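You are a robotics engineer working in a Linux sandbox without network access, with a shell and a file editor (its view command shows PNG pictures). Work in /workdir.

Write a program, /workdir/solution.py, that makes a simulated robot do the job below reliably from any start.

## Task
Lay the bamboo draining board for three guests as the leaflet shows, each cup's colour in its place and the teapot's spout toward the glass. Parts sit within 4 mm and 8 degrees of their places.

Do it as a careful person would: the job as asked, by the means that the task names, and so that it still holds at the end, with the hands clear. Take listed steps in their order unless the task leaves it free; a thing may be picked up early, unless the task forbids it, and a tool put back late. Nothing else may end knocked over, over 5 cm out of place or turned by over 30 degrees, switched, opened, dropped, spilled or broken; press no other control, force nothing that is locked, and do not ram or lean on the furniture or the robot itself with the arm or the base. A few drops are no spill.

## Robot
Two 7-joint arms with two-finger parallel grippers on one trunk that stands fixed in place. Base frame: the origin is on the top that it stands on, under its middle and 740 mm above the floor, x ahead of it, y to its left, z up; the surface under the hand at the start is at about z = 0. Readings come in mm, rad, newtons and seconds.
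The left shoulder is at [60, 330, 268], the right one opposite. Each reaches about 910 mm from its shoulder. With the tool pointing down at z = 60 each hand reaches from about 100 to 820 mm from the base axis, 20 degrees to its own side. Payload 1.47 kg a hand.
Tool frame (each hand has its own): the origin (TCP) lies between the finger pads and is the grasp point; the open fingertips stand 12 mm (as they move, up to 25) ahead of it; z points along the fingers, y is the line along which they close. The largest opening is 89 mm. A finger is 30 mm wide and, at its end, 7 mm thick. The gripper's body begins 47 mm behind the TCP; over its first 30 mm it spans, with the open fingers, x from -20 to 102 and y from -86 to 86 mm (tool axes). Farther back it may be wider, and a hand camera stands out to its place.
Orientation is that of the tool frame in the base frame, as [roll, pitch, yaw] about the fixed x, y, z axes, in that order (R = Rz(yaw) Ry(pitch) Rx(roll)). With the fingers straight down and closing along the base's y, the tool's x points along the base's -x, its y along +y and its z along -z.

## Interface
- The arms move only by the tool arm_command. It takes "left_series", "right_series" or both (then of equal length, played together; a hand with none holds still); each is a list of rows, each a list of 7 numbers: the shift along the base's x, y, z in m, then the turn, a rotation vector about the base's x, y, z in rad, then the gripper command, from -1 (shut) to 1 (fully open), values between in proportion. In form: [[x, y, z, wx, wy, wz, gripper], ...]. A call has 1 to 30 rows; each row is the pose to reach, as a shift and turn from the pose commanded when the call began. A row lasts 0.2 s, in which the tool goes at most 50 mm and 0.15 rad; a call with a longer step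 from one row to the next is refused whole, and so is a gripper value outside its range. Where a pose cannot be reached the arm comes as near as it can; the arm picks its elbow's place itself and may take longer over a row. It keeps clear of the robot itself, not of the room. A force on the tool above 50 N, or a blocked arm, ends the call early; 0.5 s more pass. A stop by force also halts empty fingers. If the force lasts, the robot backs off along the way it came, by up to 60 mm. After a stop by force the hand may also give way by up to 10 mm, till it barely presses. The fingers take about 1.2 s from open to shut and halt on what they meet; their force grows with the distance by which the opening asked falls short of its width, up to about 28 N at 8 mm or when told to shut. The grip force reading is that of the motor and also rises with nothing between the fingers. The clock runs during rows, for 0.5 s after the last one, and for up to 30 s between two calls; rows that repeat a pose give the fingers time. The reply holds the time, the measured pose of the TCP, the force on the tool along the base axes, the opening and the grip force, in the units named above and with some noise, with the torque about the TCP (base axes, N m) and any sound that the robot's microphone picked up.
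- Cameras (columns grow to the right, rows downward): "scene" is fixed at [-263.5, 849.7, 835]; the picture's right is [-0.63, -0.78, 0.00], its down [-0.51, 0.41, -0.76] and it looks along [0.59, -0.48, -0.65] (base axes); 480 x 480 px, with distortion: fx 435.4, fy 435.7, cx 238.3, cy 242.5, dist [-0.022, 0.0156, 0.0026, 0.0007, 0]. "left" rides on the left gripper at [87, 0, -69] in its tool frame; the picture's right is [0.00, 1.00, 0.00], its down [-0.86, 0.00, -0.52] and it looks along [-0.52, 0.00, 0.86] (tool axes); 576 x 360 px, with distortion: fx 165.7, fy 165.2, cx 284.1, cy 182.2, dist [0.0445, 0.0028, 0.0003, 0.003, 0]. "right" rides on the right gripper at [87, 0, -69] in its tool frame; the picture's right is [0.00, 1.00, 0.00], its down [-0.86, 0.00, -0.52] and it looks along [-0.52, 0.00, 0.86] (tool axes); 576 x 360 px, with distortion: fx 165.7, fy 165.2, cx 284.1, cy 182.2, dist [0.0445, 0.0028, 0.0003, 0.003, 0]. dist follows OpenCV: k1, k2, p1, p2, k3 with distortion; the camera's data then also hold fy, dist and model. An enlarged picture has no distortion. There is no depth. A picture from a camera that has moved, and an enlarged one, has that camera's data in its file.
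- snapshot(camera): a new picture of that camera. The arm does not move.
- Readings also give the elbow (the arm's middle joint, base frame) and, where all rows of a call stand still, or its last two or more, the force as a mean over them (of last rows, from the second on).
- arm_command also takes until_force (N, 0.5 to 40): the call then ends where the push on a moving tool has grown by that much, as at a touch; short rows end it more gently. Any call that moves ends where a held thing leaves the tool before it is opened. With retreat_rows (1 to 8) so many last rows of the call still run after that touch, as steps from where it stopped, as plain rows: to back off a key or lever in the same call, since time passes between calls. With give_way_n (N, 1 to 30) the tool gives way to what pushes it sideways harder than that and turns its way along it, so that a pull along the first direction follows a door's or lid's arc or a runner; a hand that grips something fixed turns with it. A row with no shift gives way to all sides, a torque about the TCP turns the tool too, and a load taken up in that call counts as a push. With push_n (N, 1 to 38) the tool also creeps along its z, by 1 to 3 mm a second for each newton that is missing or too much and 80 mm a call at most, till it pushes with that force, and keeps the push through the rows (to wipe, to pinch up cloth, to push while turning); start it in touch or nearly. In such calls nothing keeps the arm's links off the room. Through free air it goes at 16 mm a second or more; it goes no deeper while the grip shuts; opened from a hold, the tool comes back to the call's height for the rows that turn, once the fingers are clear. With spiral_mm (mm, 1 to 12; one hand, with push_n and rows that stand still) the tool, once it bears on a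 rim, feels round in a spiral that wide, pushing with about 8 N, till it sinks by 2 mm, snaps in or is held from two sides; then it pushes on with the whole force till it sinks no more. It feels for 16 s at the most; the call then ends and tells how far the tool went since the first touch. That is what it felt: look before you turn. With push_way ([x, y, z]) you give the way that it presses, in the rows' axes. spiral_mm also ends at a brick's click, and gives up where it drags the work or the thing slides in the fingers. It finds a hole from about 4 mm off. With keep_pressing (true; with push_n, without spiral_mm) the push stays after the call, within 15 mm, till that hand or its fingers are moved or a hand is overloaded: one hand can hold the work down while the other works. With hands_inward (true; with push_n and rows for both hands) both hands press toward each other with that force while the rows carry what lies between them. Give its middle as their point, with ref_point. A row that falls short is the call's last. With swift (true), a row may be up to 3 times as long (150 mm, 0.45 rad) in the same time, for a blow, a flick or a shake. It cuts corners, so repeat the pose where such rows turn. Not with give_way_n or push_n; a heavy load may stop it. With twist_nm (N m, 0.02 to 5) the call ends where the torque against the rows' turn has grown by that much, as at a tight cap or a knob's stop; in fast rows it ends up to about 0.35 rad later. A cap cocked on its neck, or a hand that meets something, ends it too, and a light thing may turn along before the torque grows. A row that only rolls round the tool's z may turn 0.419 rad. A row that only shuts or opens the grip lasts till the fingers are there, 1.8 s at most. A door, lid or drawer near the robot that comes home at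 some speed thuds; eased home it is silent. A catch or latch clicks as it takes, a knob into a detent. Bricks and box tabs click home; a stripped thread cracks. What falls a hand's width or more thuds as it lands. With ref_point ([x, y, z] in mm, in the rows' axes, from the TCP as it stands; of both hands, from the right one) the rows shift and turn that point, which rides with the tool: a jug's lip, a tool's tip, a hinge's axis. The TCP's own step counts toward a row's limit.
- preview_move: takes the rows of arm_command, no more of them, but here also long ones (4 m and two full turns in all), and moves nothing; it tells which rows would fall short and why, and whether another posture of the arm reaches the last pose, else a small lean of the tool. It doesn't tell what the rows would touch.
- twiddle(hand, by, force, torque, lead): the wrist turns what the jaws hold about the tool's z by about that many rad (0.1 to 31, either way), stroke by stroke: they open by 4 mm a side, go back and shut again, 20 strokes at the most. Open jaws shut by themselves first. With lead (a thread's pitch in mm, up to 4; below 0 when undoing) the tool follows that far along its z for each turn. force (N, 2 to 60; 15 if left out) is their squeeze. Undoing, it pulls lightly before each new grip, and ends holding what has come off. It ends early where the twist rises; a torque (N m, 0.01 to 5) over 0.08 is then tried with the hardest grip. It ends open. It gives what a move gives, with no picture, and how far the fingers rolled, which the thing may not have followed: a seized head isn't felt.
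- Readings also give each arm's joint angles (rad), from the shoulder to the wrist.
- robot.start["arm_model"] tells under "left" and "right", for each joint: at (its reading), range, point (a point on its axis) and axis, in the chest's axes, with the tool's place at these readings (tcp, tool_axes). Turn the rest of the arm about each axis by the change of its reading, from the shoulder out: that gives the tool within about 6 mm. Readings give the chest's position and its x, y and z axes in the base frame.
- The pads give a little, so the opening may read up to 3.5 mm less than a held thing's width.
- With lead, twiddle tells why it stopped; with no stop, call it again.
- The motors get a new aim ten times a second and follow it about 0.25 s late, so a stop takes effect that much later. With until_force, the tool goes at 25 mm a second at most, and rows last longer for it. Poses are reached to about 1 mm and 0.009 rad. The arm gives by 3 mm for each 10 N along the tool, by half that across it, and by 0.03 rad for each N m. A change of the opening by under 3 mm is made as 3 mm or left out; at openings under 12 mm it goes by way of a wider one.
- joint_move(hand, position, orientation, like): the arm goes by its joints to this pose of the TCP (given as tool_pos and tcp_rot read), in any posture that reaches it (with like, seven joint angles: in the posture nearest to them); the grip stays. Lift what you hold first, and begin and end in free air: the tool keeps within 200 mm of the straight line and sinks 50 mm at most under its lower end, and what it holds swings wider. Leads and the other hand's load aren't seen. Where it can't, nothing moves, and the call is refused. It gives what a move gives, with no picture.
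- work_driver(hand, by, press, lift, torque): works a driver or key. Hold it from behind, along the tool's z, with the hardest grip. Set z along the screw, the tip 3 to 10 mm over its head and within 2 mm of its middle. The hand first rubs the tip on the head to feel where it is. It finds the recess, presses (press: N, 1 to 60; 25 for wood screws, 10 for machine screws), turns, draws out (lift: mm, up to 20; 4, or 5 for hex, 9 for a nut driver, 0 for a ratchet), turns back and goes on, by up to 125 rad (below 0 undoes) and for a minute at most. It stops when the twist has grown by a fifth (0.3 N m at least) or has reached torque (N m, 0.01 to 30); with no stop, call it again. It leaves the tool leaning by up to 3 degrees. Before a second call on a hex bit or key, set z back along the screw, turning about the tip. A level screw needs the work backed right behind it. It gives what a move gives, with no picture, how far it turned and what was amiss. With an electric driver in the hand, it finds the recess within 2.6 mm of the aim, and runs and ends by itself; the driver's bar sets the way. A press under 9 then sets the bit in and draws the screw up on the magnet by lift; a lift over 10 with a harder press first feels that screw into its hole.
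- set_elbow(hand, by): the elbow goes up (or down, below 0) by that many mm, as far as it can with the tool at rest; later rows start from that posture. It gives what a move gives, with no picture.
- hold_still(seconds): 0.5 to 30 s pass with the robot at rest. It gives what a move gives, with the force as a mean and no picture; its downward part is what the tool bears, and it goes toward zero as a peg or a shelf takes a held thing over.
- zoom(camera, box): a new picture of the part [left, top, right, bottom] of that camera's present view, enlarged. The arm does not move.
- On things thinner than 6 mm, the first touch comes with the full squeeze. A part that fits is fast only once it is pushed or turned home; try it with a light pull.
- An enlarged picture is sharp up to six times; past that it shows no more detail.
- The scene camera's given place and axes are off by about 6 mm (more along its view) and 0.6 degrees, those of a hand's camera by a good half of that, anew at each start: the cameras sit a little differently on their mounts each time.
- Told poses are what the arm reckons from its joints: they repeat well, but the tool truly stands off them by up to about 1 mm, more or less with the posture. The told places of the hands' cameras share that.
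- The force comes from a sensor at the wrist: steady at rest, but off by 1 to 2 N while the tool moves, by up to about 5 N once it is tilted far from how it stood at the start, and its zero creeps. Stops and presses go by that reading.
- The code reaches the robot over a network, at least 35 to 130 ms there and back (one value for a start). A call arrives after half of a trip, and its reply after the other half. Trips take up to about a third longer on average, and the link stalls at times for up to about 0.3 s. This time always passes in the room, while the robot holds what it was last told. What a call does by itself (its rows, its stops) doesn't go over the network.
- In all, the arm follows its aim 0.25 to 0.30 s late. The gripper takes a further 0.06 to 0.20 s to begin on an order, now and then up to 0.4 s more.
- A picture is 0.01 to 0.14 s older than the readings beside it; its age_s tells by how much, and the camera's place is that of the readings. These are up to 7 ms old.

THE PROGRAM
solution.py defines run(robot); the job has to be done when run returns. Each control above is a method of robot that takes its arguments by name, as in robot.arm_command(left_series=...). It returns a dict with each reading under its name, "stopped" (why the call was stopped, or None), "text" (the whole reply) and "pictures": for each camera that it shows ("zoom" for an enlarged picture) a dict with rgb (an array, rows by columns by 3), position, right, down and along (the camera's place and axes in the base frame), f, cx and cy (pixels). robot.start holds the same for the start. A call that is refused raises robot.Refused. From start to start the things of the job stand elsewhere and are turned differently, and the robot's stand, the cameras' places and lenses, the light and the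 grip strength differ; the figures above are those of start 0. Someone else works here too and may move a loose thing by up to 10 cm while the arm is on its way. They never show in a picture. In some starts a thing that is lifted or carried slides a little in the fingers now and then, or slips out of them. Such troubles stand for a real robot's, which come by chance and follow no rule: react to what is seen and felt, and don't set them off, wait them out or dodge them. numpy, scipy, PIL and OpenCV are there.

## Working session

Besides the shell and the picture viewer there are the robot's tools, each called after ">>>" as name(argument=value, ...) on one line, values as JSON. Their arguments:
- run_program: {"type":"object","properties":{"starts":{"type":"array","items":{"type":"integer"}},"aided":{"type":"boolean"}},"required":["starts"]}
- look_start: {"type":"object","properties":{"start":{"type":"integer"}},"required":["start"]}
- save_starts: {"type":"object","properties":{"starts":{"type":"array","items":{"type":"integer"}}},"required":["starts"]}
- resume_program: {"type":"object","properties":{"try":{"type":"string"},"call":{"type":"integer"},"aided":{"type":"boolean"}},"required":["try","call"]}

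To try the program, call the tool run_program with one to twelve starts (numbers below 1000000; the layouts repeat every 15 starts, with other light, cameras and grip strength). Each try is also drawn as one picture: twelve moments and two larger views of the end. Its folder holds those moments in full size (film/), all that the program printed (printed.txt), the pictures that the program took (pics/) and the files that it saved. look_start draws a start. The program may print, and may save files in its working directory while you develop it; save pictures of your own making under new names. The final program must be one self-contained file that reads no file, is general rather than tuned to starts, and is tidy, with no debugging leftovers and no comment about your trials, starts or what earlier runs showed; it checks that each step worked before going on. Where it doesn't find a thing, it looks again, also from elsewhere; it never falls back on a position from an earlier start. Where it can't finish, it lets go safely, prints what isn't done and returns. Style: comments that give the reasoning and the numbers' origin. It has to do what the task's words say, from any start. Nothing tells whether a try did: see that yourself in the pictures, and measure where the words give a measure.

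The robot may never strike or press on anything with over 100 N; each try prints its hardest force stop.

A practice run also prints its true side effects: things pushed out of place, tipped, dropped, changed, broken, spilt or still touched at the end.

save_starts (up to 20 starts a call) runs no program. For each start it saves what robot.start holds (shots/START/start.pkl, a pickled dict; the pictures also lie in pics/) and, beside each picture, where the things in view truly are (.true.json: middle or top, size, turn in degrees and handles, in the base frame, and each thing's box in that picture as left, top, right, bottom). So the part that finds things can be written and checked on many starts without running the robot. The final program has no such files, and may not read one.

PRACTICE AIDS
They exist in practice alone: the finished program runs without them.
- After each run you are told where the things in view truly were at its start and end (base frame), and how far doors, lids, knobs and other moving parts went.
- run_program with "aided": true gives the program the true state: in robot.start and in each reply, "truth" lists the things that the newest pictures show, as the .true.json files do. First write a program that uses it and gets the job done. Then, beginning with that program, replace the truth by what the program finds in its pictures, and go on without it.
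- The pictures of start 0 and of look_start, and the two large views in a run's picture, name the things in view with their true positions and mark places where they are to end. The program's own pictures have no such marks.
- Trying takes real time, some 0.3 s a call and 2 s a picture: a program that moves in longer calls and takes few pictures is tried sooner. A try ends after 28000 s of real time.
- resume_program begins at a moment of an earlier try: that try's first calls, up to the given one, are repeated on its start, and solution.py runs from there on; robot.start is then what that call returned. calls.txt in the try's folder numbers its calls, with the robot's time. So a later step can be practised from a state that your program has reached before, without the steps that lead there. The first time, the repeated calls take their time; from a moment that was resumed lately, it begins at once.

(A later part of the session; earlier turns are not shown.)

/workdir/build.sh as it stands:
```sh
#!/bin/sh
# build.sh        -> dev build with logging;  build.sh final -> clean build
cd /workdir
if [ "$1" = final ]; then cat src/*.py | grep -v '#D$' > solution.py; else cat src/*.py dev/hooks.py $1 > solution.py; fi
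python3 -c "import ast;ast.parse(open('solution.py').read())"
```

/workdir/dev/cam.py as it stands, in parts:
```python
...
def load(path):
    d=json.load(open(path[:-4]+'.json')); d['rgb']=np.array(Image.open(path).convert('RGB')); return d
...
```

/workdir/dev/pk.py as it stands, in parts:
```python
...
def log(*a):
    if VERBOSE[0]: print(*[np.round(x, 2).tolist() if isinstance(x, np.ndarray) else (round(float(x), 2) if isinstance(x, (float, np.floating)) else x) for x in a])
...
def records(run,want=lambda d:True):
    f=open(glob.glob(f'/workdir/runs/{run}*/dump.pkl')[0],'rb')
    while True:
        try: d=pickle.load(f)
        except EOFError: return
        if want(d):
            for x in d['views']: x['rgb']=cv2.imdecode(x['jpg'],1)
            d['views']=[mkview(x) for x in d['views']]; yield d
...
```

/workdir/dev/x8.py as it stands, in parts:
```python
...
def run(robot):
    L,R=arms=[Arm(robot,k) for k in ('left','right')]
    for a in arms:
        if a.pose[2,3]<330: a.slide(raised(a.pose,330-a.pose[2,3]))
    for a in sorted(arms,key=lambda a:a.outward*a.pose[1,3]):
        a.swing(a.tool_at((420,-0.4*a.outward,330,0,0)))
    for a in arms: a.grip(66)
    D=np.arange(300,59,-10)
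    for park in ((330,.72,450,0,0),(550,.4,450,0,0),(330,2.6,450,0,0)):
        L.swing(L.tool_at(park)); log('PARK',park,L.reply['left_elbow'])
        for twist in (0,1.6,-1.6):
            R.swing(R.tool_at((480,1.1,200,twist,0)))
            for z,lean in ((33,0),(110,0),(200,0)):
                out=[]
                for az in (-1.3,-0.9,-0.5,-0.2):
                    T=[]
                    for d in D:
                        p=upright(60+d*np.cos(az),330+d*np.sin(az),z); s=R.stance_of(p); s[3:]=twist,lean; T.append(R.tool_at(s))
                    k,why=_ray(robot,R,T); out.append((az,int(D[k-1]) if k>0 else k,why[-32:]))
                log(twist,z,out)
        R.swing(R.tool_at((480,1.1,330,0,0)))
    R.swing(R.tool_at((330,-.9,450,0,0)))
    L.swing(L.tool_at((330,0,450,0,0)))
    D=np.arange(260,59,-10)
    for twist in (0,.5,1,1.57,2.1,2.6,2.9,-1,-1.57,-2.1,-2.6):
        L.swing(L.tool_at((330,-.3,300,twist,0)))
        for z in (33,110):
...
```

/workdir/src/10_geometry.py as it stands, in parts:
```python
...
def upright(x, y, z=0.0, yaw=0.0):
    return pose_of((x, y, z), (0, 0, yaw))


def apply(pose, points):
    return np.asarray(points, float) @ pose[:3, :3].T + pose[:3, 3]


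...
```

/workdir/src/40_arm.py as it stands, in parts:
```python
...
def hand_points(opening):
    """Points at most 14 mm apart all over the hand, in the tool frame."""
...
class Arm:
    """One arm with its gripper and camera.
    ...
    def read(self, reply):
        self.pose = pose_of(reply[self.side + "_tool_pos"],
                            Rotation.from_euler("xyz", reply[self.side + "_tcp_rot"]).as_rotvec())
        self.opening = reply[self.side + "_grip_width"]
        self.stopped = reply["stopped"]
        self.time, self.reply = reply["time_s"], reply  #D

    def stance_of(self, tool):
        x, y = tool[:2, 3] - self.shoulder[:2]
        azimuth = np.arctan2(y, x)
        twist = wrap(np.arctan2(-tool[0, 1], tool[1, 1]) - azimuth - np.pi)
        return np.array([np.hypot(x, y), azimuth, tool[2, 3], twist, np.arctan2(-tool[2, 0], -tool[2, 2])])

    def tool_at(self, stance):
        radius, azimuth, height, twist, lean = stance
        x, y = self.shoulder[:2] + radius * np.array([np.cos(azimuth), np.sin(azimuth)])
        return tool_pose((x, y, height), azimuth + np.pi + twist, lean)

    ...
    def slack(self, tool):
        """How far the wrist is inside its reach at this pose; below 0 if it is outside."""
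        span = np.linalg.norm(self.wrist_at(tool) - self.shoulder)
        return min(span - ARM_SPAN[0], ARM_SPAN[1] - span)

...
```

>>> run_program(starts=[10])

```text
start 10: the program crashed; ended at 48 s after 88 calls; force stops 1, the hardest at 73 N; side effects: none; picture: runs/014_start10/film.png
truly, at the start (base frame, mm): bamboo draining board middle [320.0, 10.0, 18.0], turned -90.0 degrees; green tasting cup middle [168.0, -247.0, 16.0], turned -80.0 degrees; oblong coaster middle [345.0, 250.0, 9.0], turned 178.0 degrees; white aroma cup middle [377.0, -230.0, 25.0], turned 111.0 degrees; white tasting cup middle [434.0, -298.0, 16.0], turned -171.0 degrees; oblong coaster middle [500.0, 299.0, 9.0], turned 31.0 degrees; blue aroma cup middle [486.0, -217.0, 25.0], turned 154.0 degrees; blue tasting cup middle [251.0, -306.0, 16.0], turned -128.0 degrees; stone pot rest middle [339.0, 334.0, 9.0], turned -92.0 degrees; small clay teapot middle [519.0, 430.0, 25.0], turned -78.0 degrees; small clay lid middle [355.0, 445.0, 15.0], turned 59.0 degrees; glass sharing cup middle [224.0, -397.0, 33.0], turned -18.0 degrees; steel leaf sieve middle [373.0, -453.0, 13.0], turned 8.0 degrees; black leaf jar middle [355.0, -347.0, 37.0], turned 72.0 degrees; leaflet middle [646.0, 19.0, 133.0], turned -90.0 degrees
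truly, at the end (base frame, mm): bamboo draining board middle [320.0, 10.0, 18.0], turned -90.0 degrees; oblong coaster middle [167.0, 297.0, 9.0], turned 104.0 degrees; green aroma cup middle [105.0, -80.0, 25.0], turned -114.0 degrees; green tasting cup middle [168.0, -247.0, 16.0], turned -80.0 degrees; oblong coaster middle [345.0, 250.0, 9.0], turned 178.0 degrees; white aroma cup middle [377.0, -230.0, 25.0], turned 111.0 degrees; white tasting cup middle [434.0, -298.0, 16.0], turned -171.0 degrees; oblong coaster middle [500.0, 299.0, 9.0], turned 31.0 degrees; blue aroma cup middle [486.0, -217.0, 25.0], turned 154.0 degrees; blue tasting cup middle [251.0, -306.0, 16.0], turned -128.0 degrees; stone pot rest middle [339.0, 334.0, 9.0], turned -92.0 degrees; small clay teapot middle [519.0, 430.0, 25.0], turned -78.0 degrees; small clay lid middle [355.0, 445.0, 15.0], turned 59.0 degrees; glass sharing cup middle [224.0, -397.0, 33.0], turned -18.0 degrees; steel leaf sieve middle [373.0, -453.0, 13.0], turned 8.0 degrees; black leaf jar middle [355.0, -347.0, 37.0], turned 72.0 degrees
Traceback (most recent call last):
  File "solution.py", line 1555, in run
    L.swing(L.tool_at(park)); log('PARK',park,L.reply['left_elbow'])
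    ~~~~~~~^^^^^^^^^^^^^^^^^
  File "solution.py", line 672, in swing
    raise Trouble(f"the {self.side} arm stopped on its way")
<run_path>.Trouble: the left arm stopped on its way
```

```bash
cd /workdir && cat runs/014_start10/log.txt | cut -c1-330; tail -4 runs/014_start10/calls.txt | cut -c1-400
```

```text
   0.0 PARK (330, 0.72, 450, 0, 0) [7.1, 286.8, 558.0]
   0.0 0 33 [(-1.3, 180, 'the arm would meet the other arm'), (-0.9, 180, 'the arm would meet the other arm'), (-0.5, 170, 'the arm would meet the other arm'), (-0.2, 180, 'the arm would meet the other arm')]
   0.0 0 110 [(-1.3, 180, 'the arm would meet the other arm'), (-0.9, 180, 'the arm would meet the other arm'), (-0.5, 180, 'the arm would meet the other arm'), (-0.2, 160, 'the arm would meet the other arm')]
   0.0 0 200 [(-1.3, 240, 'the arm would meet the other arm'), (-0.9, 200, 'the arm would meet the other arm'), (-0.5, 210, 'the arm would meet the other arm'), (-0.2, 170, 'the arm would meet the other arm')]
   0.0 1.6 33 [(-1.3, 180, 'the arm would meet the other arm'), (-0.9, 180, 'the arm would meet the other arm'), (-0.5, 180, " arm would meet the robot's body"), (-0.2, 180, 'the arm would meet the other arm')]
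   0.0 1.6 110 [(-1.3, 180, 'the arm would meet the other arm'), (-0.9, 180, 'the arm would meet the other arm'), (-0.5, 170, 'the arm would meet the other arm'), (-0.2, 180, 'the arm would meet the other arm')]
   0.0 1.6 200 [(-1.3, 210, 'the arm would meet the other arm'), (-0.9, 210, 'the arm would meet the other arm'), (-0.5, 240, 'the arm would meet the other arm'), (-0.2, 200, 'the arm would meet the other arm')]
   0.0 -1.6 33 [(-1.3, 180, 'the arm would meet the other arm'), (-0.9, 180, 'the arm would meet the other arm'), (-0.5, 170, 'the arm would meet the other arm'), (-0.2, 150, 'the arm would meet the other arm')]
   0.0 -1.6 110 [(-1.3, 190, 'the arm would meet the other arm'), (-0.9, 180, 'the arm would meet the other arm'), (-0.5, 170, 'the arm would meet the other arm'), (-0.2, 150, 'the arm would meet the other arm')]
   0.0 -1.6 200 [(-1.3, 210, 'the arm would meet the other arm'), (-0.9, 200, 'the arm would meet the other arm'), (-0.5, 190, 'the arm would meet the other arm'), (-0.2, 150, 'the arm would meet the other arm')]
   0.0 PARK (550, 0.4, 450, 0, 0) [225.1, 401.0, 506.1]
   0.0 0 33 [(-1.3, 180, 'the arm would meet the other arm'), (-0.9, 180, 'the arm would meet the other arm'), (-0.5, 170, 'the arm would meet the other arm'), (-0.2, 180, 'the arm would meet the other arm')]
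   0.0 0 110 [(-1.3, 180, 'the arm would meet the other arm'), (-0.9, 190, 'the arm would meet the other arm'), (-0.5, 190, 'the arm would meet the other arm'), (-0.2, 180, 'the arm would meet the other arm')]
   0.0 0 200 [(-1.3, 240, 'the arm would meet the other arm'), (-0.9, 200, 'the arm would meet the other arm'), (-0.5, 200, 'the arm would meet the other arm'), (-0.2, 200, 'the arm would meet the other arm')]
   0.0 1.6 33 [(-1.3, 180, 'the arm would meet the other arm'), (-0.9, 180, 'the arm would meet the other arm'), (-0.5, 180, " arm would meet the robot's body"), (-0.2, 180, " arm would meet the robot's body")]
   0.0 1.6 110 [(-1.3, 190, 'the arm would meet the other arm'), (-0.9, 190, 'the arm would meet the other arm'), (-0.5, 190, 'the arm would meet the other arm'), (-0.2, 190, 'the arm would meet the other arm')]
   0.0 1.6 200 [(-1.3, 210, 'the arm would meet the other arm'), (-0.9, 220, 'the arm would meet the other arm'), (-0.5, 240, 'the arm would meet the other arm'), (-0.2, 200, 'the arm would meet the other arm')]
   0.0 -1.6 33 [(-1.3, 180, 'the arm would meet the other arm'), (-0.9, 180, 'the arm would meet the other arm'), (-0.5, 170, 'the arm would meet the other arm'), (-0.2, 160, 'the arm would meet the other arm')]
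   0.0 -1.6 110 [(-1.3, 190, 'the arm would meet the other arm'), (-0.9, 190, 'the arm would meet the other arm'), (-0.5, 190, 'the arm would meet the other arm'), (-0.2, 190, 'the arm would meet the other arm')]
   0.0 -1.6 200 [(-1.3, 210, 'the arm would meet the other arm'), (-0.9, 200, 'the arm would meet the other arm'), (-0.5, 200, 'the arm would meet the other arm'), (-0.2, 200, 'the arm would meet the other arm')]
85 42.8 s preview_move
86 42.9 s preview_move
87 45.5 s joint_move
88 47.6 s joint_move
```

View /workdir/runs/014_start10/film.png

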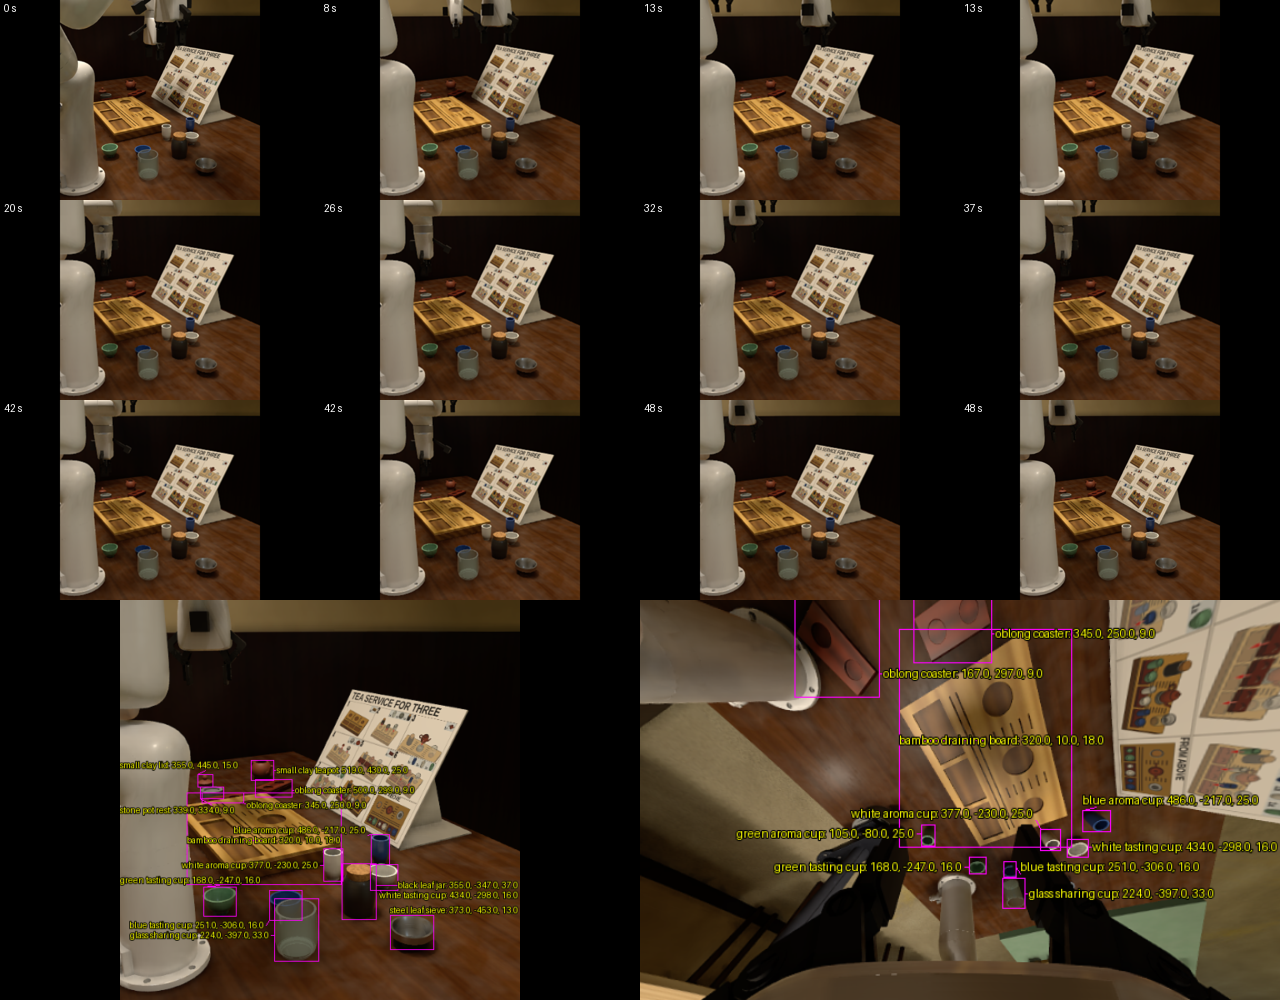

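```bash
cd /workdir && python3 - <<'E'
s=open('dev/x8.py').read()
s=s.replace("((330,.72,450,0,0),(550,.4,450,0,0),(330,2.6,450,0,0))","((330,.72,450,0,0),)").replace("((33,0),(110,0),(200,0))","((33,.35),(33,-.35),(110,.35),(110,-.35),(155,0),(300,0))").replace("why[-32:]","why[-9:]")
open('dev/x8.py','w').write(s)
E
./build.sh dev/x8.py
```

```text
(no output)
```

>>> run_program(starts=[10], aided=true)

```text
start 10: the program ran to its end; ended at 71 s after 249 calls; force stops 0; side effects: none; picture: runs/015_start10/film.png
truly, at the start (base frame, mm): bamboo draining board middle [320.0, 10.0, 18.0], turned -90.0 degrees; green tasting cup middle [168.0, -247.0, 16.0], turned -80.0 degrees; oblong coaster middle [345.0, 250.0, 9.0], turned 178.0 degrees; white aroma cup middle [377.0, -230.0, 25.0], turned 111.0 degrees; white tasting cup middle [434.0, -298.0, 16.0], turned -171.0 degrees; oblong coaster middle [500.0, 299.0, 9.0], turned 31.0 degrees; blue aroma cup middle [486.0, -217.0, 25.0], turned 154.0 degrees; blue tasting cup middle [251.0, -306.0, 16.0], turned -128.0 degrees; stone pot rest middle [339.0, 334.0, 9.0], turned -92.0 degrees; small clay teapot middle [519.0, 430.0, 25.0], turned -78.0 degrees; small clay lid middle [355.0, 445.0, 15.0], turned 59.0 degrees; glass sharing cup middle [224.0, -397.0, 33.0], turned -18.0 degrees; steel leaf sieve middle [373.0, -453.0, 13.0], turned 8.0 degrees; black leaf jar middle [355.0, -347.0, 37.0], turned 72.0 degrees; leaflet middle [646.0, 19.0, 133.0], turned -90.0 degrees
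truly, at the end (base frame, mm): bamboo draining board middle [320.0, 10.0, 18.0], turned -90.0 degrees; green aroma cup middle [105.0, -80.0, 25.0], turned -114.0 degrees; green tasting cup middle [168.0, -247.0, 16.0], turned -80.0 degrees; oblong coaster middle [345.0, 250.0, 9.0], turned 178.0 degrees; white aroma cup middle [377.0, -230.0, 25.0], turned 111.0 degrees; white tasting cup middle [434.0, -298.0, 16.0], turned -171.0 degrees; oblong coaster middle [500.0, 299.0, 9.0], turned 31.0 degrees; blue aroma cup middle [486.0, -217.0, 25.0], turned 154.0 degrees; blue tasting cup middle [251.0, -306.0, 16.0], turned -128.0 degrees; stone pot rest middle [339.0, 334.0, 9.0], turned -92.0 degrees; small clay teapot middle [519.0, 430.0, 25.0], turned -78.0 degrees; small clay lid middle [355.0, 445.0, 15.0], turned 59.0 degrees; glass sharing cup middle [224.0, -397.0, 33.0], turned -18.0 degrees; steel leaf sieve middle [373.0, -453.0, 13.0], turned 8.0 degrees; black leaf jar middle [355.0, -347.0, 37.0], turned 72.0 degrees; leaflet middle [646.0, 19.0, 133.0], turned -90.0 degrees
```

```bash
cd /workdir && cat runs/015_start10/log.txt | sed "s/'//g; s/, / /g" | cut -c1-260
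```

```text
   0.0 PARK (330 0.72 450 0 0) [7.1 286.8 558.0]
   0.0 0 33 [(-1.3 260 other arm) (-0.9 210 other arm) (-0.5 180 other arm) (-0.2 0 stretched)]
   0.0 0 33 [(-1.3 140 "ots body") (-0.9 120 "ots body") (-0.5 140 other arm) (-0.2 170 "ots body")]
   0.0 0 110 [(-1.3 250 other arm) (-0.9 220 other arm) (-0.5 150 other arm) (-0.2 0 stretched)]
   0.0 0 110 [(-1.3 180 other arm) (-0.9 160 other arm) (-0.5 170 other arm) (-0.2 180 other arm)]
   0.0 0 155 [(-1.3 230 other arm) (-0.9 190 other arm) (-0.5 180 other arm) (-0.2 150 other arm)]
   0.0 0 300 [(-1.3 230 other arm) (-0.9 200 other arm) (-0.5 180 other arm) (-0.2 0 stretched)]
   0.0 1.6 33 [(-1.3 160 "ots body") (-0.9 240 other arm) (-0.5 260 other arm) (-0.2 230 other arm)]
   0.0 1.6 33 [(-1.3 140 other arm) (-0.9 120 other arm) (-0.5 140 "ots body") (-0.2 150 "ots body")]
   0.0 1.6 110 [(-1.3 190 other arm) (-0.9 240 other arm) (-0.5 240 other arm) (-0.2 210 other arm)]
   0.0 1.6 110 [(-1.3 160 other arm) (-0.9 170 other arm) (-0.5 190 other arm) (-0.2 160 other arm)]
   0.0 1.6 155 [(-1.3 180 other arm) (-0.9 190 other arm) (-0.5 240 other arm) (-0.2 200 other arm)]
   0.0 1.6 300 [(-1.3 210 other arm) (-0.9 220 other arm) (-0.5 210 other arm) (-0.2 0 stretched)]
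   0.0 -1.6 33 [(-1.3 140 other arm) (-0.9 120 other arm) (-0.5 110 other arm) (-0.2 110 other arm)]
   0.0 -1.6 33 [(-1.3 160 "ots body") (-0.9 250 other arm) (-0.5 260 other arm) (-0.2 230 other arm)]
   0.0 -1.6 110 [(-1.3 160 other arm) (-0.9 150 other arm) (-0.5 140 other arm) (-0.2 110 other arm)]
   0.0 -1.6 110 [(-1.3 200 other arm) (-0.9 240 other arm) (-0.5 240 other arm) (-0.2 220 other arm)]
   0.0 -1.6 155 [(-1.3 200 other arm) (-0.9 190 other arm) (-0.5 190 other arm) (-0.2 160 other arm)]
   0.0 -1.6 300 [(-1.3 200 other arm) (-0.9 180 other arm) (-0.5 160 other arm) (-0.2 0 stretched)]
   0.0 0 33 [(0 180  the shoulder)) (0.17 140  the shoulder)) (0.35 100 "e robots body") (0.52 100 "e robots body") (-0.17 220  the shoulder)) (-0.35 210 "e robots body") (-0.52 250 "e robots body")]
   0.0 0 110 [(0 130  the shoulder)) (0.17 120 "e robots body") (0.35 100 "e robots body") (0.52 90 "e robots body") (-0.17 190  the shoulder)) (-0.35 240  the shoulder)) (-0.52 0  the shoulder))]
   0.0 0.5 33 [(0 180  the shoulder)) (0.17 140  the shoulder)) (0.35 130 "e robots body") (0.52 120 "e robots body") (-0.17 230 "e robots body") (-0.35 240  the shoulder)) (-0.52 230 "e robots body")]
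   0.0 0.5 110 [(0 130  the shoulder)) (0.17 120 "e robots body") (0.35 110 "e robots body") (0.52 110 "e robots body") (-0.17 180  the shoulder)) (-0.35 220  the shoulder)) (-0.52 260  the shoulder))]
   0.0 1 33 [(0 180  the shoulder)) (0.17 150  the shoulder)) (0.35 130 "e robots body") (0.52 130 "e robots body") (-0.17 200  the shoulder)) (-0.35 210  the shoulder)) (-0.52 210  the shoulder))]
   0.0 1 110 [(0 140 "e robots body") (0.17 140 "e robots body") (0.35 120 "e robots body") (0.52 120 "e robots body") (-0.17 150  the shoulder)) (-0.35 160  the shoulder)) (-0.52 160 "e robots body")]
   0.0 1.57 33 [(0 180  the shoulder)) (0.17 180 "e robots body") (0.35 170 "e robots body") (0.52 160  the shoulder)) (-0.17 170  the shoulder)) (-0.35 170 "e robots body") (-0.52 160 "e robots body")]
   0.0 1.57 110 [(0 150 "e robots body") (0.17 170 "e robots body") (0.35 150 "e robots body") (0.52 150 "e robots body") (-0.17 150 "e robots body") (-0.35 150 "e robots body") (-0.52 150 "e robots body")]
   0.0 2.1 33 [(0 180  the shoulder)) (0.17 200 "e robots body") (0.35 210 "e robots body") (0.52 200  the shoulder)) (-0.17 170 "e robots body") (-0.35 130  the shoulder)) (-0.52 130 "e robots body")]
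   0.0 2.1 110 [(0 130  the shoulder)) (0.17 160  the shoulder)) (0.35 180  the shoulder)) (0.52 190  the shoulder)) (-0.17 120 "e robots body") (-0.35 120 "e robots body") (-0.52 120 "e robots body")]
   0.0 2.6 33 [(0 210 "e robots body") (0.17 240 "e robots body") (0.35 250 "e robots body") (0.52 260  the shoulder)) (-0.17 170 "e robots body") (-0.35 140 "e robots body") (-0.52 120 "e robots body")]
   0.0 2.6 110 [(0 160  the shoulder)) (0.17 200  the shoulder)) (0.35 240  the shoulder)) (0.52 0 "e robots body") (-0.17 140 "e robots body") (-0.35 130 "e robots body") (-0.52 120 "e robots body")]
   0.0 2.9 33 [(0 220 "e robots body") (0.17 250 "e robots body") (0.35 0 "e robots body") (0.52 0 "e robots body") (-0.17 170 "e robots body") (-0.35 150 "e robots body") (-0.52 130 "e robots body")]
   0.0 2.9 110 [(0 180 "e robots body") (0.17 220 "e robots body") (0.35 0 "e robots body") (0.52 0 "e robots body") (-0.17 160 "e robots body") (-0.35 140 "e robots body") (-0.52 120 "e robots body")]
   0.0 -1 33 [(0 180  the shoulder)) (0.17 150  the shoulder)) (0.35 130 "e robots body") (0.52 130 "e robots body") (-0.17 200  the shoulder)) (-0.35 210  the shoulder)) (-0.52 210  the shoulder))]
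   0.0 -1 110 [(0 130  the shoulder)) (0.17 120 "e robots body") (0.35 120 "e robots body") (0.52 120 "e robots body") (-0.17 160  the shoulder)) (-0.35 180  the shoulder)) (-0.52 190  the shoulder))]
   0.0 -1.57 33 [(0 180  the shoulder)) (0.17 170  the shoulder)) (0.35 170 "e robots body") (0.52 160 "e robots body") (-0.17 180 "e robots body") (-0.35 170 "e robots body") (-0.52 160  the shoulder))]
   0.0 -1.57 110 [(0 150 "e robots body") (0.17 150 "e robots body") (0.35 150 "e robots body") (0.52 150 "e robots body") (-0.17 170 "e robots body") (-0.35 160 "e robots body") (-0.52 150 "e robots body")]
   0.0 -2.1 33 [(0 180  the shoulder)) (0.17 200 "e robots body") (0.35 220 "e robots body") (0.52 210 "e robots body") (-0.17 150  the shoulder)) (-0.35 130 "e robots body") (-0.52 130 "e robots body")]
   0.0 -2.1 110 [(0 140 "e robots body") (0.17 150  the shoulder)) (0.35 160  the shoulder)) (0.52 160 "e robots body") (-0.17 130 "e robots body") (-0.35 120 "e robots body") (-0.52 120 "e robots body")]
   0.0 -2.6 33 [(0 180  the shoulder)) (0.17 210  the shoulder)) (0.35 240  the shoulder)) (0.52 230 "e robots body") (-0.17 140 "e robots body") (-0.35 130 "e robots body") (-0.52 120 "e robots body")]
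   0.0 -2.6 110 [(0 150 "e robots body") (0.17 170  the shoulder)) (0.35 230  the shoulder)) (0.52 260  the shoulder)) (-0.17 140 "e robots body") (-0.35 130 "e robots body") (-0.52 120 "e robots body")]
```

```bash
cd /workdir && cat dev/p1.py; cat dev/pk.py; ./build.sh; cat > dev/b1.py <<'E'
import sys,re,ast,pickle; sys.path.insert(0,'/workdir')
import numpy as np
src=''.join(open(f'/workdir/src/{n}').read() for n in ('10_geometry.py','20_shapes.py','30_vision.py','40_arm.py','50_scene.py'))
exec(src)
class Rb: start=pickle.load(open('/workdir/shots/10/start.pkl','rb'))
Rb.start.setdefault('stopped',None)
L,R=Arm(Rb,'left'),Arm(Rb,'right')
P=hand_points(66)
def rows(f): return [l[7:].strip() for l in open(f)]
res=[]
a=rows('/workdir/runs/014_start10/log.txt'); b=rows('/workdir/runs/015_start10/log.txt')
def one(l,lean):
    tw,z,rest=l.split(' ',2); tw=float(tw); z=float(z)
    for az,d,why in ast.literal_eval(rest):
        if d<=0 or 'other' not in why: continue
        d-=5
        s=R.stance_of(upright(60+d*np.cos(az),330+d*np.sin(az),z)); s[3:]=tw,lean; p=apply(R.tool_at(s),P)
        h=np.hypot(*(p[:,:2]-(60,330)).T)
        res.append((z,lean,tw,az,d,*[h[p[:,2]>k].min() for k in (150,200,250)]))
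for l in a:
    if not l.startswith('PARK'): one(l,0)
for l,lean in zip(b[1:19],[.35,-.35,.35,-.35,0,0]*3): one(l,lean)
res=np.array(res)
for z in np.unique(res[:,0]):
    m=res[res[:,0]==z]; print(z,len(m),[np.percentile(m[:,k],[0,10,50,90,100]).round().tolist() for k in (5,6,7)])
print('own')
for l in b[19:]:
    tw,z,rest=l.split(' ',2); tw=float(tw); z=float(z); out=[]
    for lean,d,why in ast.literal_eval(rest):
        if d<=0: continue
        t=L.tool_at((d-5,-.3,z,tw,lean)); p=apply(t,P); h=np.hypot(*(p[:,:2]-(60,330)).T)
        out.append((lean,d,'B' if 'body' in why else 's',int(h.min()-62),int(p[h.argmin(),2]),int(L.slack(t))))
    print(tw,z,' '.join(str(o) for o in out).replace(', ',' ').replace("'",''))
E
python3 dev/b1.py
```

```text
# offline planning on the 15 layouts
import sys; sys.path.insert(0,'/workdir/dev')
from pk import *
import time, json
class R: pass
EXTRA={3:[('stone pot rest',132,540,0)],5:[('green aroma cup',220,-520,0)],6:[('stone pot rest',139,475,0)],10:[('oblong coaster',167,297,0),('green aroma cup',130,-100,0)]}
def scene_for(s):
    r=R(); r.start=pickle.load(open(f'shots/{s}/start.pkl','rb')); T={}
    for f in glob.glob(f'shots/{s}/pics/*.true.json'):
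        j=json.load(open(f)); j=j if isinstance(j,list) else j.get('things',j)
        for t in j: T[(t['name'],tuple(t['centre']))]=t
    T=[(t['name'],*t['centre'][:2],t['yaw']) for t in T.values()]+EXTRA.get(s,[])
    job=Job(r); sc=job.scene; b=[t for t in T if 'board' in t[0]][0]; sc.lay_out(upright(b[1],b[2],0,np.radians(b[3])))
    sc.leaflet.put(upright(*{3:(547.5,160),5:(547.5,-140),10:(549,19),11:(548,160),2:(537,-218),6:(549,61),12:(533,292),13:(546,56),7:(546,237)}.get(s,(545,b[2])),0,-np.pi/2))
    for p in sc.parts:
        key=p.name.split()[-1] if 'cup' not in p.name.split()[-1] else p.name
        t=[t for t in T if key in t[0]]
        if t: T.remove(t[0]); p.put(upright(t[0][1],t[0][2],0,np.radians(t[0][3])))
    return job
if __name__=='__main__':
  for s in map(int,sys.argv[1:]):
    job=scene_for(s); sc=job.scene; pl=job.planner; out=[]; t0=time.time()
    for a in job.arms: a.aim=a.pose=a.tool_at((330,0,450,0,0))
    for p in sc.parts:
        if p.pose is None: p.put(p.goal,p.base); out.append('?'); continue
        for k in range(3):
            try:
                P=pl.plan(p); a=P.arm; hv=raised(P.pick,hover_height(p.shape)); a.opening=min(a.opening,p.shape.width+14); w0=pl.way(a,hv); a.aim=a.pose=P.pick; a.opening=p.shape.width; p.put(p.pose,a); a.aim=a.pose=raised(P.pick,20)
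                g=p.goal if P.spot is None else P.spot; st,tool=pl.best_place(a,p,g,inverse(p.offset)); w=pl.way(a,raised(tool,p.sink+HOVER)); a.aim=a.pose=raised(tool,50)
                p.put(g,p.base if P.spot is None else None); S=a.stance_of(P.pick)
                out.append(f"{p.name.split()[-2 if 'cup' in p.name.split()[-1] else -1][:3]}:{a.side[0]}{P.cost:.1f}"+(f"L{S[4]:.2f}" if abs(S[4])>.01 else '')+(f"h{w[0][2]-P.pick[2,3]:.0f}" if w[0][2]-P.pick[2,3]>135 else '')+('v' if len(w)>2 else '')+('' if P.spot is None else f'->{P.spot[:2,3].round().tolist()}'))
            except Trouble as e:
                out.append(f'FAIL({e})'); p.put(p.goal,p.base)
            if p.is_home: break
    print(s,f'{time.time()-t0:.0f}s',*out)
import pickle, numpy as np, cv2, sys
sys.path.insert(0,'/workdir')
import glob
_ns={}
exec(''.join(open(f).read() for f in sorted(glob.glob('/workdir/src/*.py'))),globals())
def mkview(d):
    pic=dict(rgb=d['rgb'],position=d['told'][:3,3],right=d['told'][:3,0],down=d['told'][:3,1],along=d['told'][:3,2],f=d['f'],cx=d['centre'][0],cy=d['centre'][1])
    v=View(pic,d['tool'],88.9,inverse(d['told'])@d['camera'])
    v.free=np.unpackbits(d['free'])[:v.free.size].reshape(v.free.shape)
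    return v
def loadpk(p):
    d=pickle.load(open(p,'rb')); d['views']=[mkview(x) for x in d['views']]; return d
def draw(v,outs,scale=2,mask=True):
    im=cv2.resize(v.rgb,None,fx=scale,fy=scale,interpolation=cv2.INTER_CUBIC).copy()
    if mask:
        m=cv2.resize(v.free,None,fx=scale,fy=scale,interpolation=cv2.INTER_NEAREST)
        e=cv2.morphologyEx(m,cv2.MORPH_GRADIENT,np.ones((2,2),np.uint8))>0; im[e]=(255,0,255)
    for o in outs:
        px,d=v.project(o[:,:3])
        for p in px[d>5]:
            cv2.circle(im,tuple(np.round(((p+.5)*scale-.5)*16).astype(int)),16,(0,255,0),-1,cv2.LINE_AA,4)
    return im
def sheet(ims,cols,out):
    h=max(i.shape[0] for i in ims); w=max(i.shape[1] for i in ims)
    rows=(len(ims)+cols-1)//cols; S=np.zeros((rows*h,cols*w,3),np.uint8)
    for k,i in enumerate(ims): S[k//cols*h:k//cols*h+i.shape[0],k%cols*w:k%cols*w+i.shape[1]]=i
    cv2.imwrite(out,S[...,::-1])
def log(*a):
    if VERBOSE[0]: print(*[np.round(x, 2).tolist() if isinstance(x, np.ndarray) else (round(float(x), 2) if isinstance(x, (float, np.floating)) else x) for x in a])
VERBOSE=[True]
def dump(*a,**k): return 0
def true_error(*a): return ''
def records(run,want=lambda d:True):
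    f=open(glob.glob(f'/workdir/runs/{run}*/dump.pkl')[0],'rb')
    while True:
        try: d=pickle.load(f)
        except EOFError: return
        if want(d):
            for x in d['views']: x['rgb']=cv2.imdecode(x['jpg'],1)
            d['views']=[mkview(x) for x in d['views']]; yield d
def shape_of(name):
    return {'board':BOARD,'leaflet':LEAFLET,**{s[0]:s[1] for s in STEPS}}[name]
def gam(im,g=.6): return (255*(im/255)**g).astype(np.uint8)
33.0 37 [[63.0, 85.0, 106.0, 115.0, 123.0], [74.0, 99.0, 108.0, 120.0, 127.0], [74.0, 101.0, 112.0, 127.0, 135.0]]
110.0 47 [[56.0, 73.0, 96.0, 113.0, 127.0], [56.0, 83.0, 106.0, 125.0, 128.0], [56.0, 90.0, 118.0, 132.0, 142.0]]
155.0 12 [[66.0, 93.0, 112.0, 126.0, 131.0], [66.0, 93.0, 112.0, 126.0, 131.0], [93.0, 98.0, 118.0, 139.0, 144.0]]
200.0 24 [[86.0, 93.0, 128.0, 134.0, 137.0], [86.0, 93.0, 128.0, 134.0, 137.0], [86.0, 93.0, 128.0, 134.0, 137.0]]
300.0 9 [[96.0, 96.0, 121.0, 129.0, 129.0], [96.0, 96.0, 121.0, 129.0, 129.0], [96.0, 96.0, 121.0, 129.0, 129.0]]
own
0.0 33.0 (0 180 s 56 160 -40) (0.17 140 s 31 126 -35) (0.35 100 B 8 132 -29) (0.52 100 B 17 23 12) (-0.17 220 s 55 320 -41) (-0.35 210 B -4 298 -83) (-0.52 250 B -7 269 -58)
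0.0 110.0 (0 130 s 6 237 -38) (0.17 120 B 11 203 -12) (0.35 100 B 8 209 7) (0.52 90 B 8 100 30) (-0.17 190 s 25 397 -40) (-0.35 240 s 25 375 -47)
0.5 33.0 (0 180 s 49 333 -40) (0.17 140 s 28 126 -40) (0.35 130 B 28 19 -6) (0.52 120 B 17 23 24) (-0.17 230 B 53 320 -25) (-0.35 240 s 24 298 -45) (-0.52 230 B -1 269 -68)
0.5 110.0 (0 130 s 0 410 -38) (0.17 120 B 8 203 -15) (0.35 110 B 9 96 9) (0.52 110 B 8 100 39) (-0.17 180 s 3 397 -41) (-0.35 220 s 6 375 -48) (-0.52 260 s 19 346 -46)
1.0 33.0 (0 180 s 46 103 -40) (0.17 150 s 25 80 -42) (0.35 130 B 14 30 -26) (0.52 130 B 14 33 9) (-0.17 200 s 54 320 -39) (-0.35 210 s 59 189 -41) (-0.52 210 s 52 89 -41)
1.0 110.0 (0 140 B 8 410 -33) (0.17 140 B 16 157 -12) (0.35 120 B 4 107 0) (0.52 120 B 4 110 26) (-0.17 150 s 8 280 -43) (-0.35 160 s 9 172 -48) (-0.52 160 B 3 166 -50)
1.57 33.0 (0 180 s 33 103 -40) (0.17 180 B 33 92 -35) (0.35 170 B 24 79 -29) (0.52 160 s 15 78 -14) (-0.17 170 s 23 92 -45) (-0.35 170 B 24 79 -29) (-0.52 160 B 15 78 -14)
1.57 110.0 (0 150 B 3 180 -27) (0.17 170 B 23 169 -10) (0.35 150 B 4 156 -12) (0.52 150 B 5 155 2) (-0.17 150 B 3 169 -23) (-0.35 150 B 4 156 -13) (-0.52 150 B 5 155 1)
2.1 33.0 (0 180 s 44 103 -40) (0.17 200 B 55 100 -38) (0.35 210 B 58 95 -37) (0.52 200 s 42 89 -44) (-0.17 170 B 40 80 -24) (-0.35 130 s 13 79 -28) (-0.52 130 B 13 33 6)
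2.1 110.0 (0 130 s -1 180 -38) (0.17 160 s 16 177 -36) (0.35 180 s 28 172 -35) (0.52 190 s 32 166 -33) (-0.17 120 B -3 200 -25) (-0.35 120 B 3 107 -1) (-0.52 120 B 3 110 23)
2.6 33.0 (0 210 B 49 122 -10) (0.17 240 B 64 320 -14) (0.35 250 B 37 298 -33) (0.52 260 s 25 269 -40) (-0.17 170 B 17 96 -11) (-0.35 140 B -2 112 1) (-0.52 120 B -12 124 23)
2.6 110.0 (0 160 s 3 200 -21) (0.17 200 s 24 397 -26) (0.35 240 s 28 375 -29) (-0.17 140 B -9 173 -2) (-0.35 130 B -11 189 23) (-0.52 120 B -12 201 46)
2.9 33.0 (0 220 B 48 122 0) (0.17 250 B 65 104 -10) (-0.17 170 B 7 96 -7) (-0.35 150 B 0 112 18) (-0.52 130 B -5 124 40)
2.9 110.0 (0 180 B 8 200 -7) (0.17 220 B 35 181 -16) (-0.17 160 B -2 173 15) (-0.35 140 B -9 189 37) (-0.52 120 B -15 201 53)
-1.0 33.0 (0 180 s 46 103 -40) (0.17 150 s 25 80 -42) (0.35 130 B 14 30 -26) (0.52 130 B 14 33 9) (-0.17 200 s 54 320 -39) (-0.35 210 s 59 95 -41) (-0.52 210 s 52 89 -41)
-1.0 110.0 (0 130 s -1 410 -38) (0.17 120 B -2 200 -24) (0.35 120 B 4 107 0) (0.52 120 B 4 110 26) (-0.17 160 s 17 280 -38) (-0.35 180 s 29 172 -38) (-0.52 190 s 33 166 -38)
-1.57 33.0 (0 180 s 33 103 -40) (0.17 170 s 23 92 -45) (0.35 170 B 24 79 -29) (0.52 160 B 15 78 -14) (-0.17 180 B 33 92 -35) (-0.35 170 B 24 79 -29) (-0.52 160 s 15 78 -14)
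-1.57 110.0 (0 150 B 3 180 -27) (0.17 150 B 3 169 -23) (0.35 150 B 4 156 -12) (0.52 150 B 5 155 2) (-0.17 170 B 23 169 -10) (-0.35 160 B 14 156 -7) (-0.52 150 B 5 155 1)
-2.1 33.0 (0 180 s 44 103 -40) (0.17 200 B 55 100 -38) (0.35 220 B 68 95 -28) (0.52 210 B 52 89 -36) (-0.17 150 s 22 80 -44) (-0.35 130 B 13 79 -28) (-0.52 130 B 13 33 6)
-2.1 110.0 (0 140 B 7 180 -33) (0.17 150 s 7 177 -42) (0.35 160 s 8 172 -45) (0.52 160 B 2 166 -46) (-0.17 130 B 5 157 -19) (-0.35 120 B 3 107 -1) (-0.52 120 B 3 110 23)
-2.6 33.0 (0 180 s 21 90 -40) (0.17 210 s 34 320 -44) (0.35 240 s 28 298 -43) (0.52 230 B 5 269 -66) (-0.17 140 B -9 96 -40) (-0.35 130 B -11 112 -7) (-0.52 120 B -12 124 23)
-2.6 110.0 (0 150 B -4 167 -27) (0.17 170 s -5 397 -46) (0.35 230 s 19 375 -38) (0.52 260 s 25 346 -42) (-0.17 140 B -9 173 -2) (-0.35 130 B -11 189 23) (-0.52 120 B -12 201 46)
```

```bash
cd /workdir && cat dev/j4.py dev/j6.py dev/v1.py; ls -la runs/01[23]*/dump.pkl; python3 - <<'E'
import sys; sys.path.insert(0,'dev')
from pk import *
for d in records('013_start16',lambda d:d['n'] in (36,37)):
    print(d['kind'],d['n'],d.get('name'),len(d['views']))
    print([t for t in d['truth'] if 'glass' in t['name']])
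E
```

```text
import sys; sys.path.insert(0,'/workdir/dev')
from pk import *
def scan(items,rs,zs,mk,face=None,top=10,thr=.3):
    M=np.zeros((len(zs),len(rs)))
    for i,z in enumerate(zs):
      for j,r in enumerate(rs):
        c=mk(r,z); vals=[]
        for pose,v in items:
            o=carried(pose,c)
            if face:
                e=v.eye-o[:,:3]; f=(np.cross(o[:,3:6],pose[:3,2])*e).sum(1)/np.linalg.norm(e,axis=1); o=o[f*face>.15]
            vals.append(v.agreement(o))
        M[i,j]=np.concatenate(vals).mean()
    pk_=np.argwhere((M==ndimage.maximum_filter(M,5))&(M>thr))
    return sorted([(float(zs[i]),float(rs[j]),round(float(M[i,j]),2)) for i,j in pk_],key=lambda t:-t[2])[:top]
def items(name,runs,cond):
    out=[]
    for r in runs:
        for d in records(r,lambda d:d['kind']=='measure' and name in d['name'] and cond(d)): out+=[(d['result'][0],v) for v in d['views']]
    return out
RUNS=['013_start16','013_start33','013_start40','013_start58']
if __name__=='__main__':
    d=loadpk('runs/009_start9/glass.pkl'); p=fit(GLASS,upright(530,-144),d['views'],FLAT)
    I=[(p,v) for v in d['views']]+items('glass',RUNS,lambda d:not d['held'] and d['result'][1]>.8 and abs(d['result'][0][2,3])<1)
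    print(len(I)); print('z,r', scan(I,np.arange(14,27,.25),np.arange(-2,12,.25),lambda r,z:circle(r,z,spacing=3)))
import sys; sys.path.insert(0,'/workdir/dev')
from j4 import *
def sil(pose,eye,r,z,s):
    e=apply(inverse(pose),eye); rho=np.hypot(*e[:2]); out=[]
    for dz in (-1,0,1):
        c=(r+s*dz+s*(e[2]-z-dz))/rho
        if abs(c)<.9:
            for sg in (-1,1):
                ph=np.arctan2(e[1],e[0])+sg*np.arccos(c); u=np.array([np.cos(ph),np.sin(ph),0])
                t=u*s+UP; out.append([*(u*(r+s*dz)+UP*(z+dz)),*(t/np.linalg.norm(t)),0])
    return carried(pose,np.array(out)) if out else np.zeros((0,7))
for name,H,rs in (('glass',66,(22,31)),('jar',61,(19,28)),('aroma',50,(11,18)),('tasting',31,(11,26)),('teapot',50,(17,31)),('sieve',26,(13,31)),('lid',29,(3,10))):
    I=items(name,RUNS,lambda d:d['result'][1]>.6 and len(d['views'])==1)
    I=[(p,v) for p,v in I if np.hypot(*(v.eye-p[:3,3])[:2])>.75*(v.eye[2]-p[2,3]-H/2)][:22]
    for p,v in I: v.free[3:-3,3:-3]=1
    res=[]
    for z in np.arange(2 if name!='lid' else 14,H,4 if name!='lid' else 2):
        best=max((np.concatenate([v.agreement(sil(p,v.eye,r,z,s)) for p,v in I]+[np.zeros(6)]).mean(),r,s) for r in np.arange(*rs,.4) for s in (-.5,-.25,-.06,0,.06,.25,.5))
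        res.append(f'{z}:{best[1]:.1f}/{best[2]}({best[0]:.1f})')
    print(name,len(I),*res)
# v1.py run n,n,.. [cols] : draw dumped measures (red: guess, green: result)
import sys; sys.path.insert(0,'/workdir/dev')
from pk import *
def show(d,v,poses,scale=1):
    im=cv2.resize(gam(v.rgb,.7),None,fx=scale,fy=scale,interpolation=cv2.INTER_CUBIC)
    m=cv2.resize(v.free,None,fx=scale,fy=scale,interpolation=cv2.INTER_NEAREST)
    im[cv2.morphologyEx(m,cv2.MORPH_GRADIENT,np.ones((2,2),np.uint8))>0]=(255,0,255)
    for p,c in poses:
        px,z=v.project(shape_of(d['name']).outline_from(p,v.eye)[::2,:3])
        for q in px[z>5]: cv2.circle(im,tuple(np.round(((q+.5)*scale-.5)*16).astype(int)),14,c,-1,cv2.LINE_AA,4)
    cv2.putText(im,f"{d['n']}",(5,18),0,.6,(255,255,0),1)
    return im
if __name__=='__main__':
    ims=[]
    for a in sys.argv[1:]:
        run,ns=a.split(':'); ns=[int(n) for n in ns.split(',')]
        for d in records(run,lambda d:d['n'] in ns):
            for v in d['views'][:9]:
                if v.shows(shape_of(d['name']).outline_from(d['result'][0],v.eye)[:,:3]).any() or len(d['views'])==1:
                    ims.append(show(d,v,[(d['guess'],(255,0,0)),(d['result'][0],(0,255,0))]))
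    sheet(ims[:9],3,'/tmp/m.png')
-rw-r--r-- 1 agent agent 37232653 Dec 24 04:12 runs/013_start16/dump.pkl
-rw-r--r-- 1 agent agent 45896928 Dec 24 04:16 runs/013_start33/dump.pkl
-rw-r--r-- 1 agent agent 29130524 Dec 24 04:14 runs/013_start40/dump.pkl
-rw-r--r-- 1 agent agent 74062436 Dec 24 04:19 runs/013_start58/dump.pkl
measure 36 glass 1
[{'name': 'glass sharing cup', 'centre': [253.0, -264.0, 53.0], 'size': [58.0, 58.0, 66.0], 'yaw': -45.0, 'tilt': 0, 'foot_top_z': [20.0, 86.0]}]
measure 37 glass 1
[{'name': 'glass sharing cup', 'centre': [240.0, -195.0, 30.0], 'size': [58.0, 58.0, 66.0], 'yaw': -1.0, 'tilt': 82, 'foot_top_z': [-14.0, 75.0]}]
```

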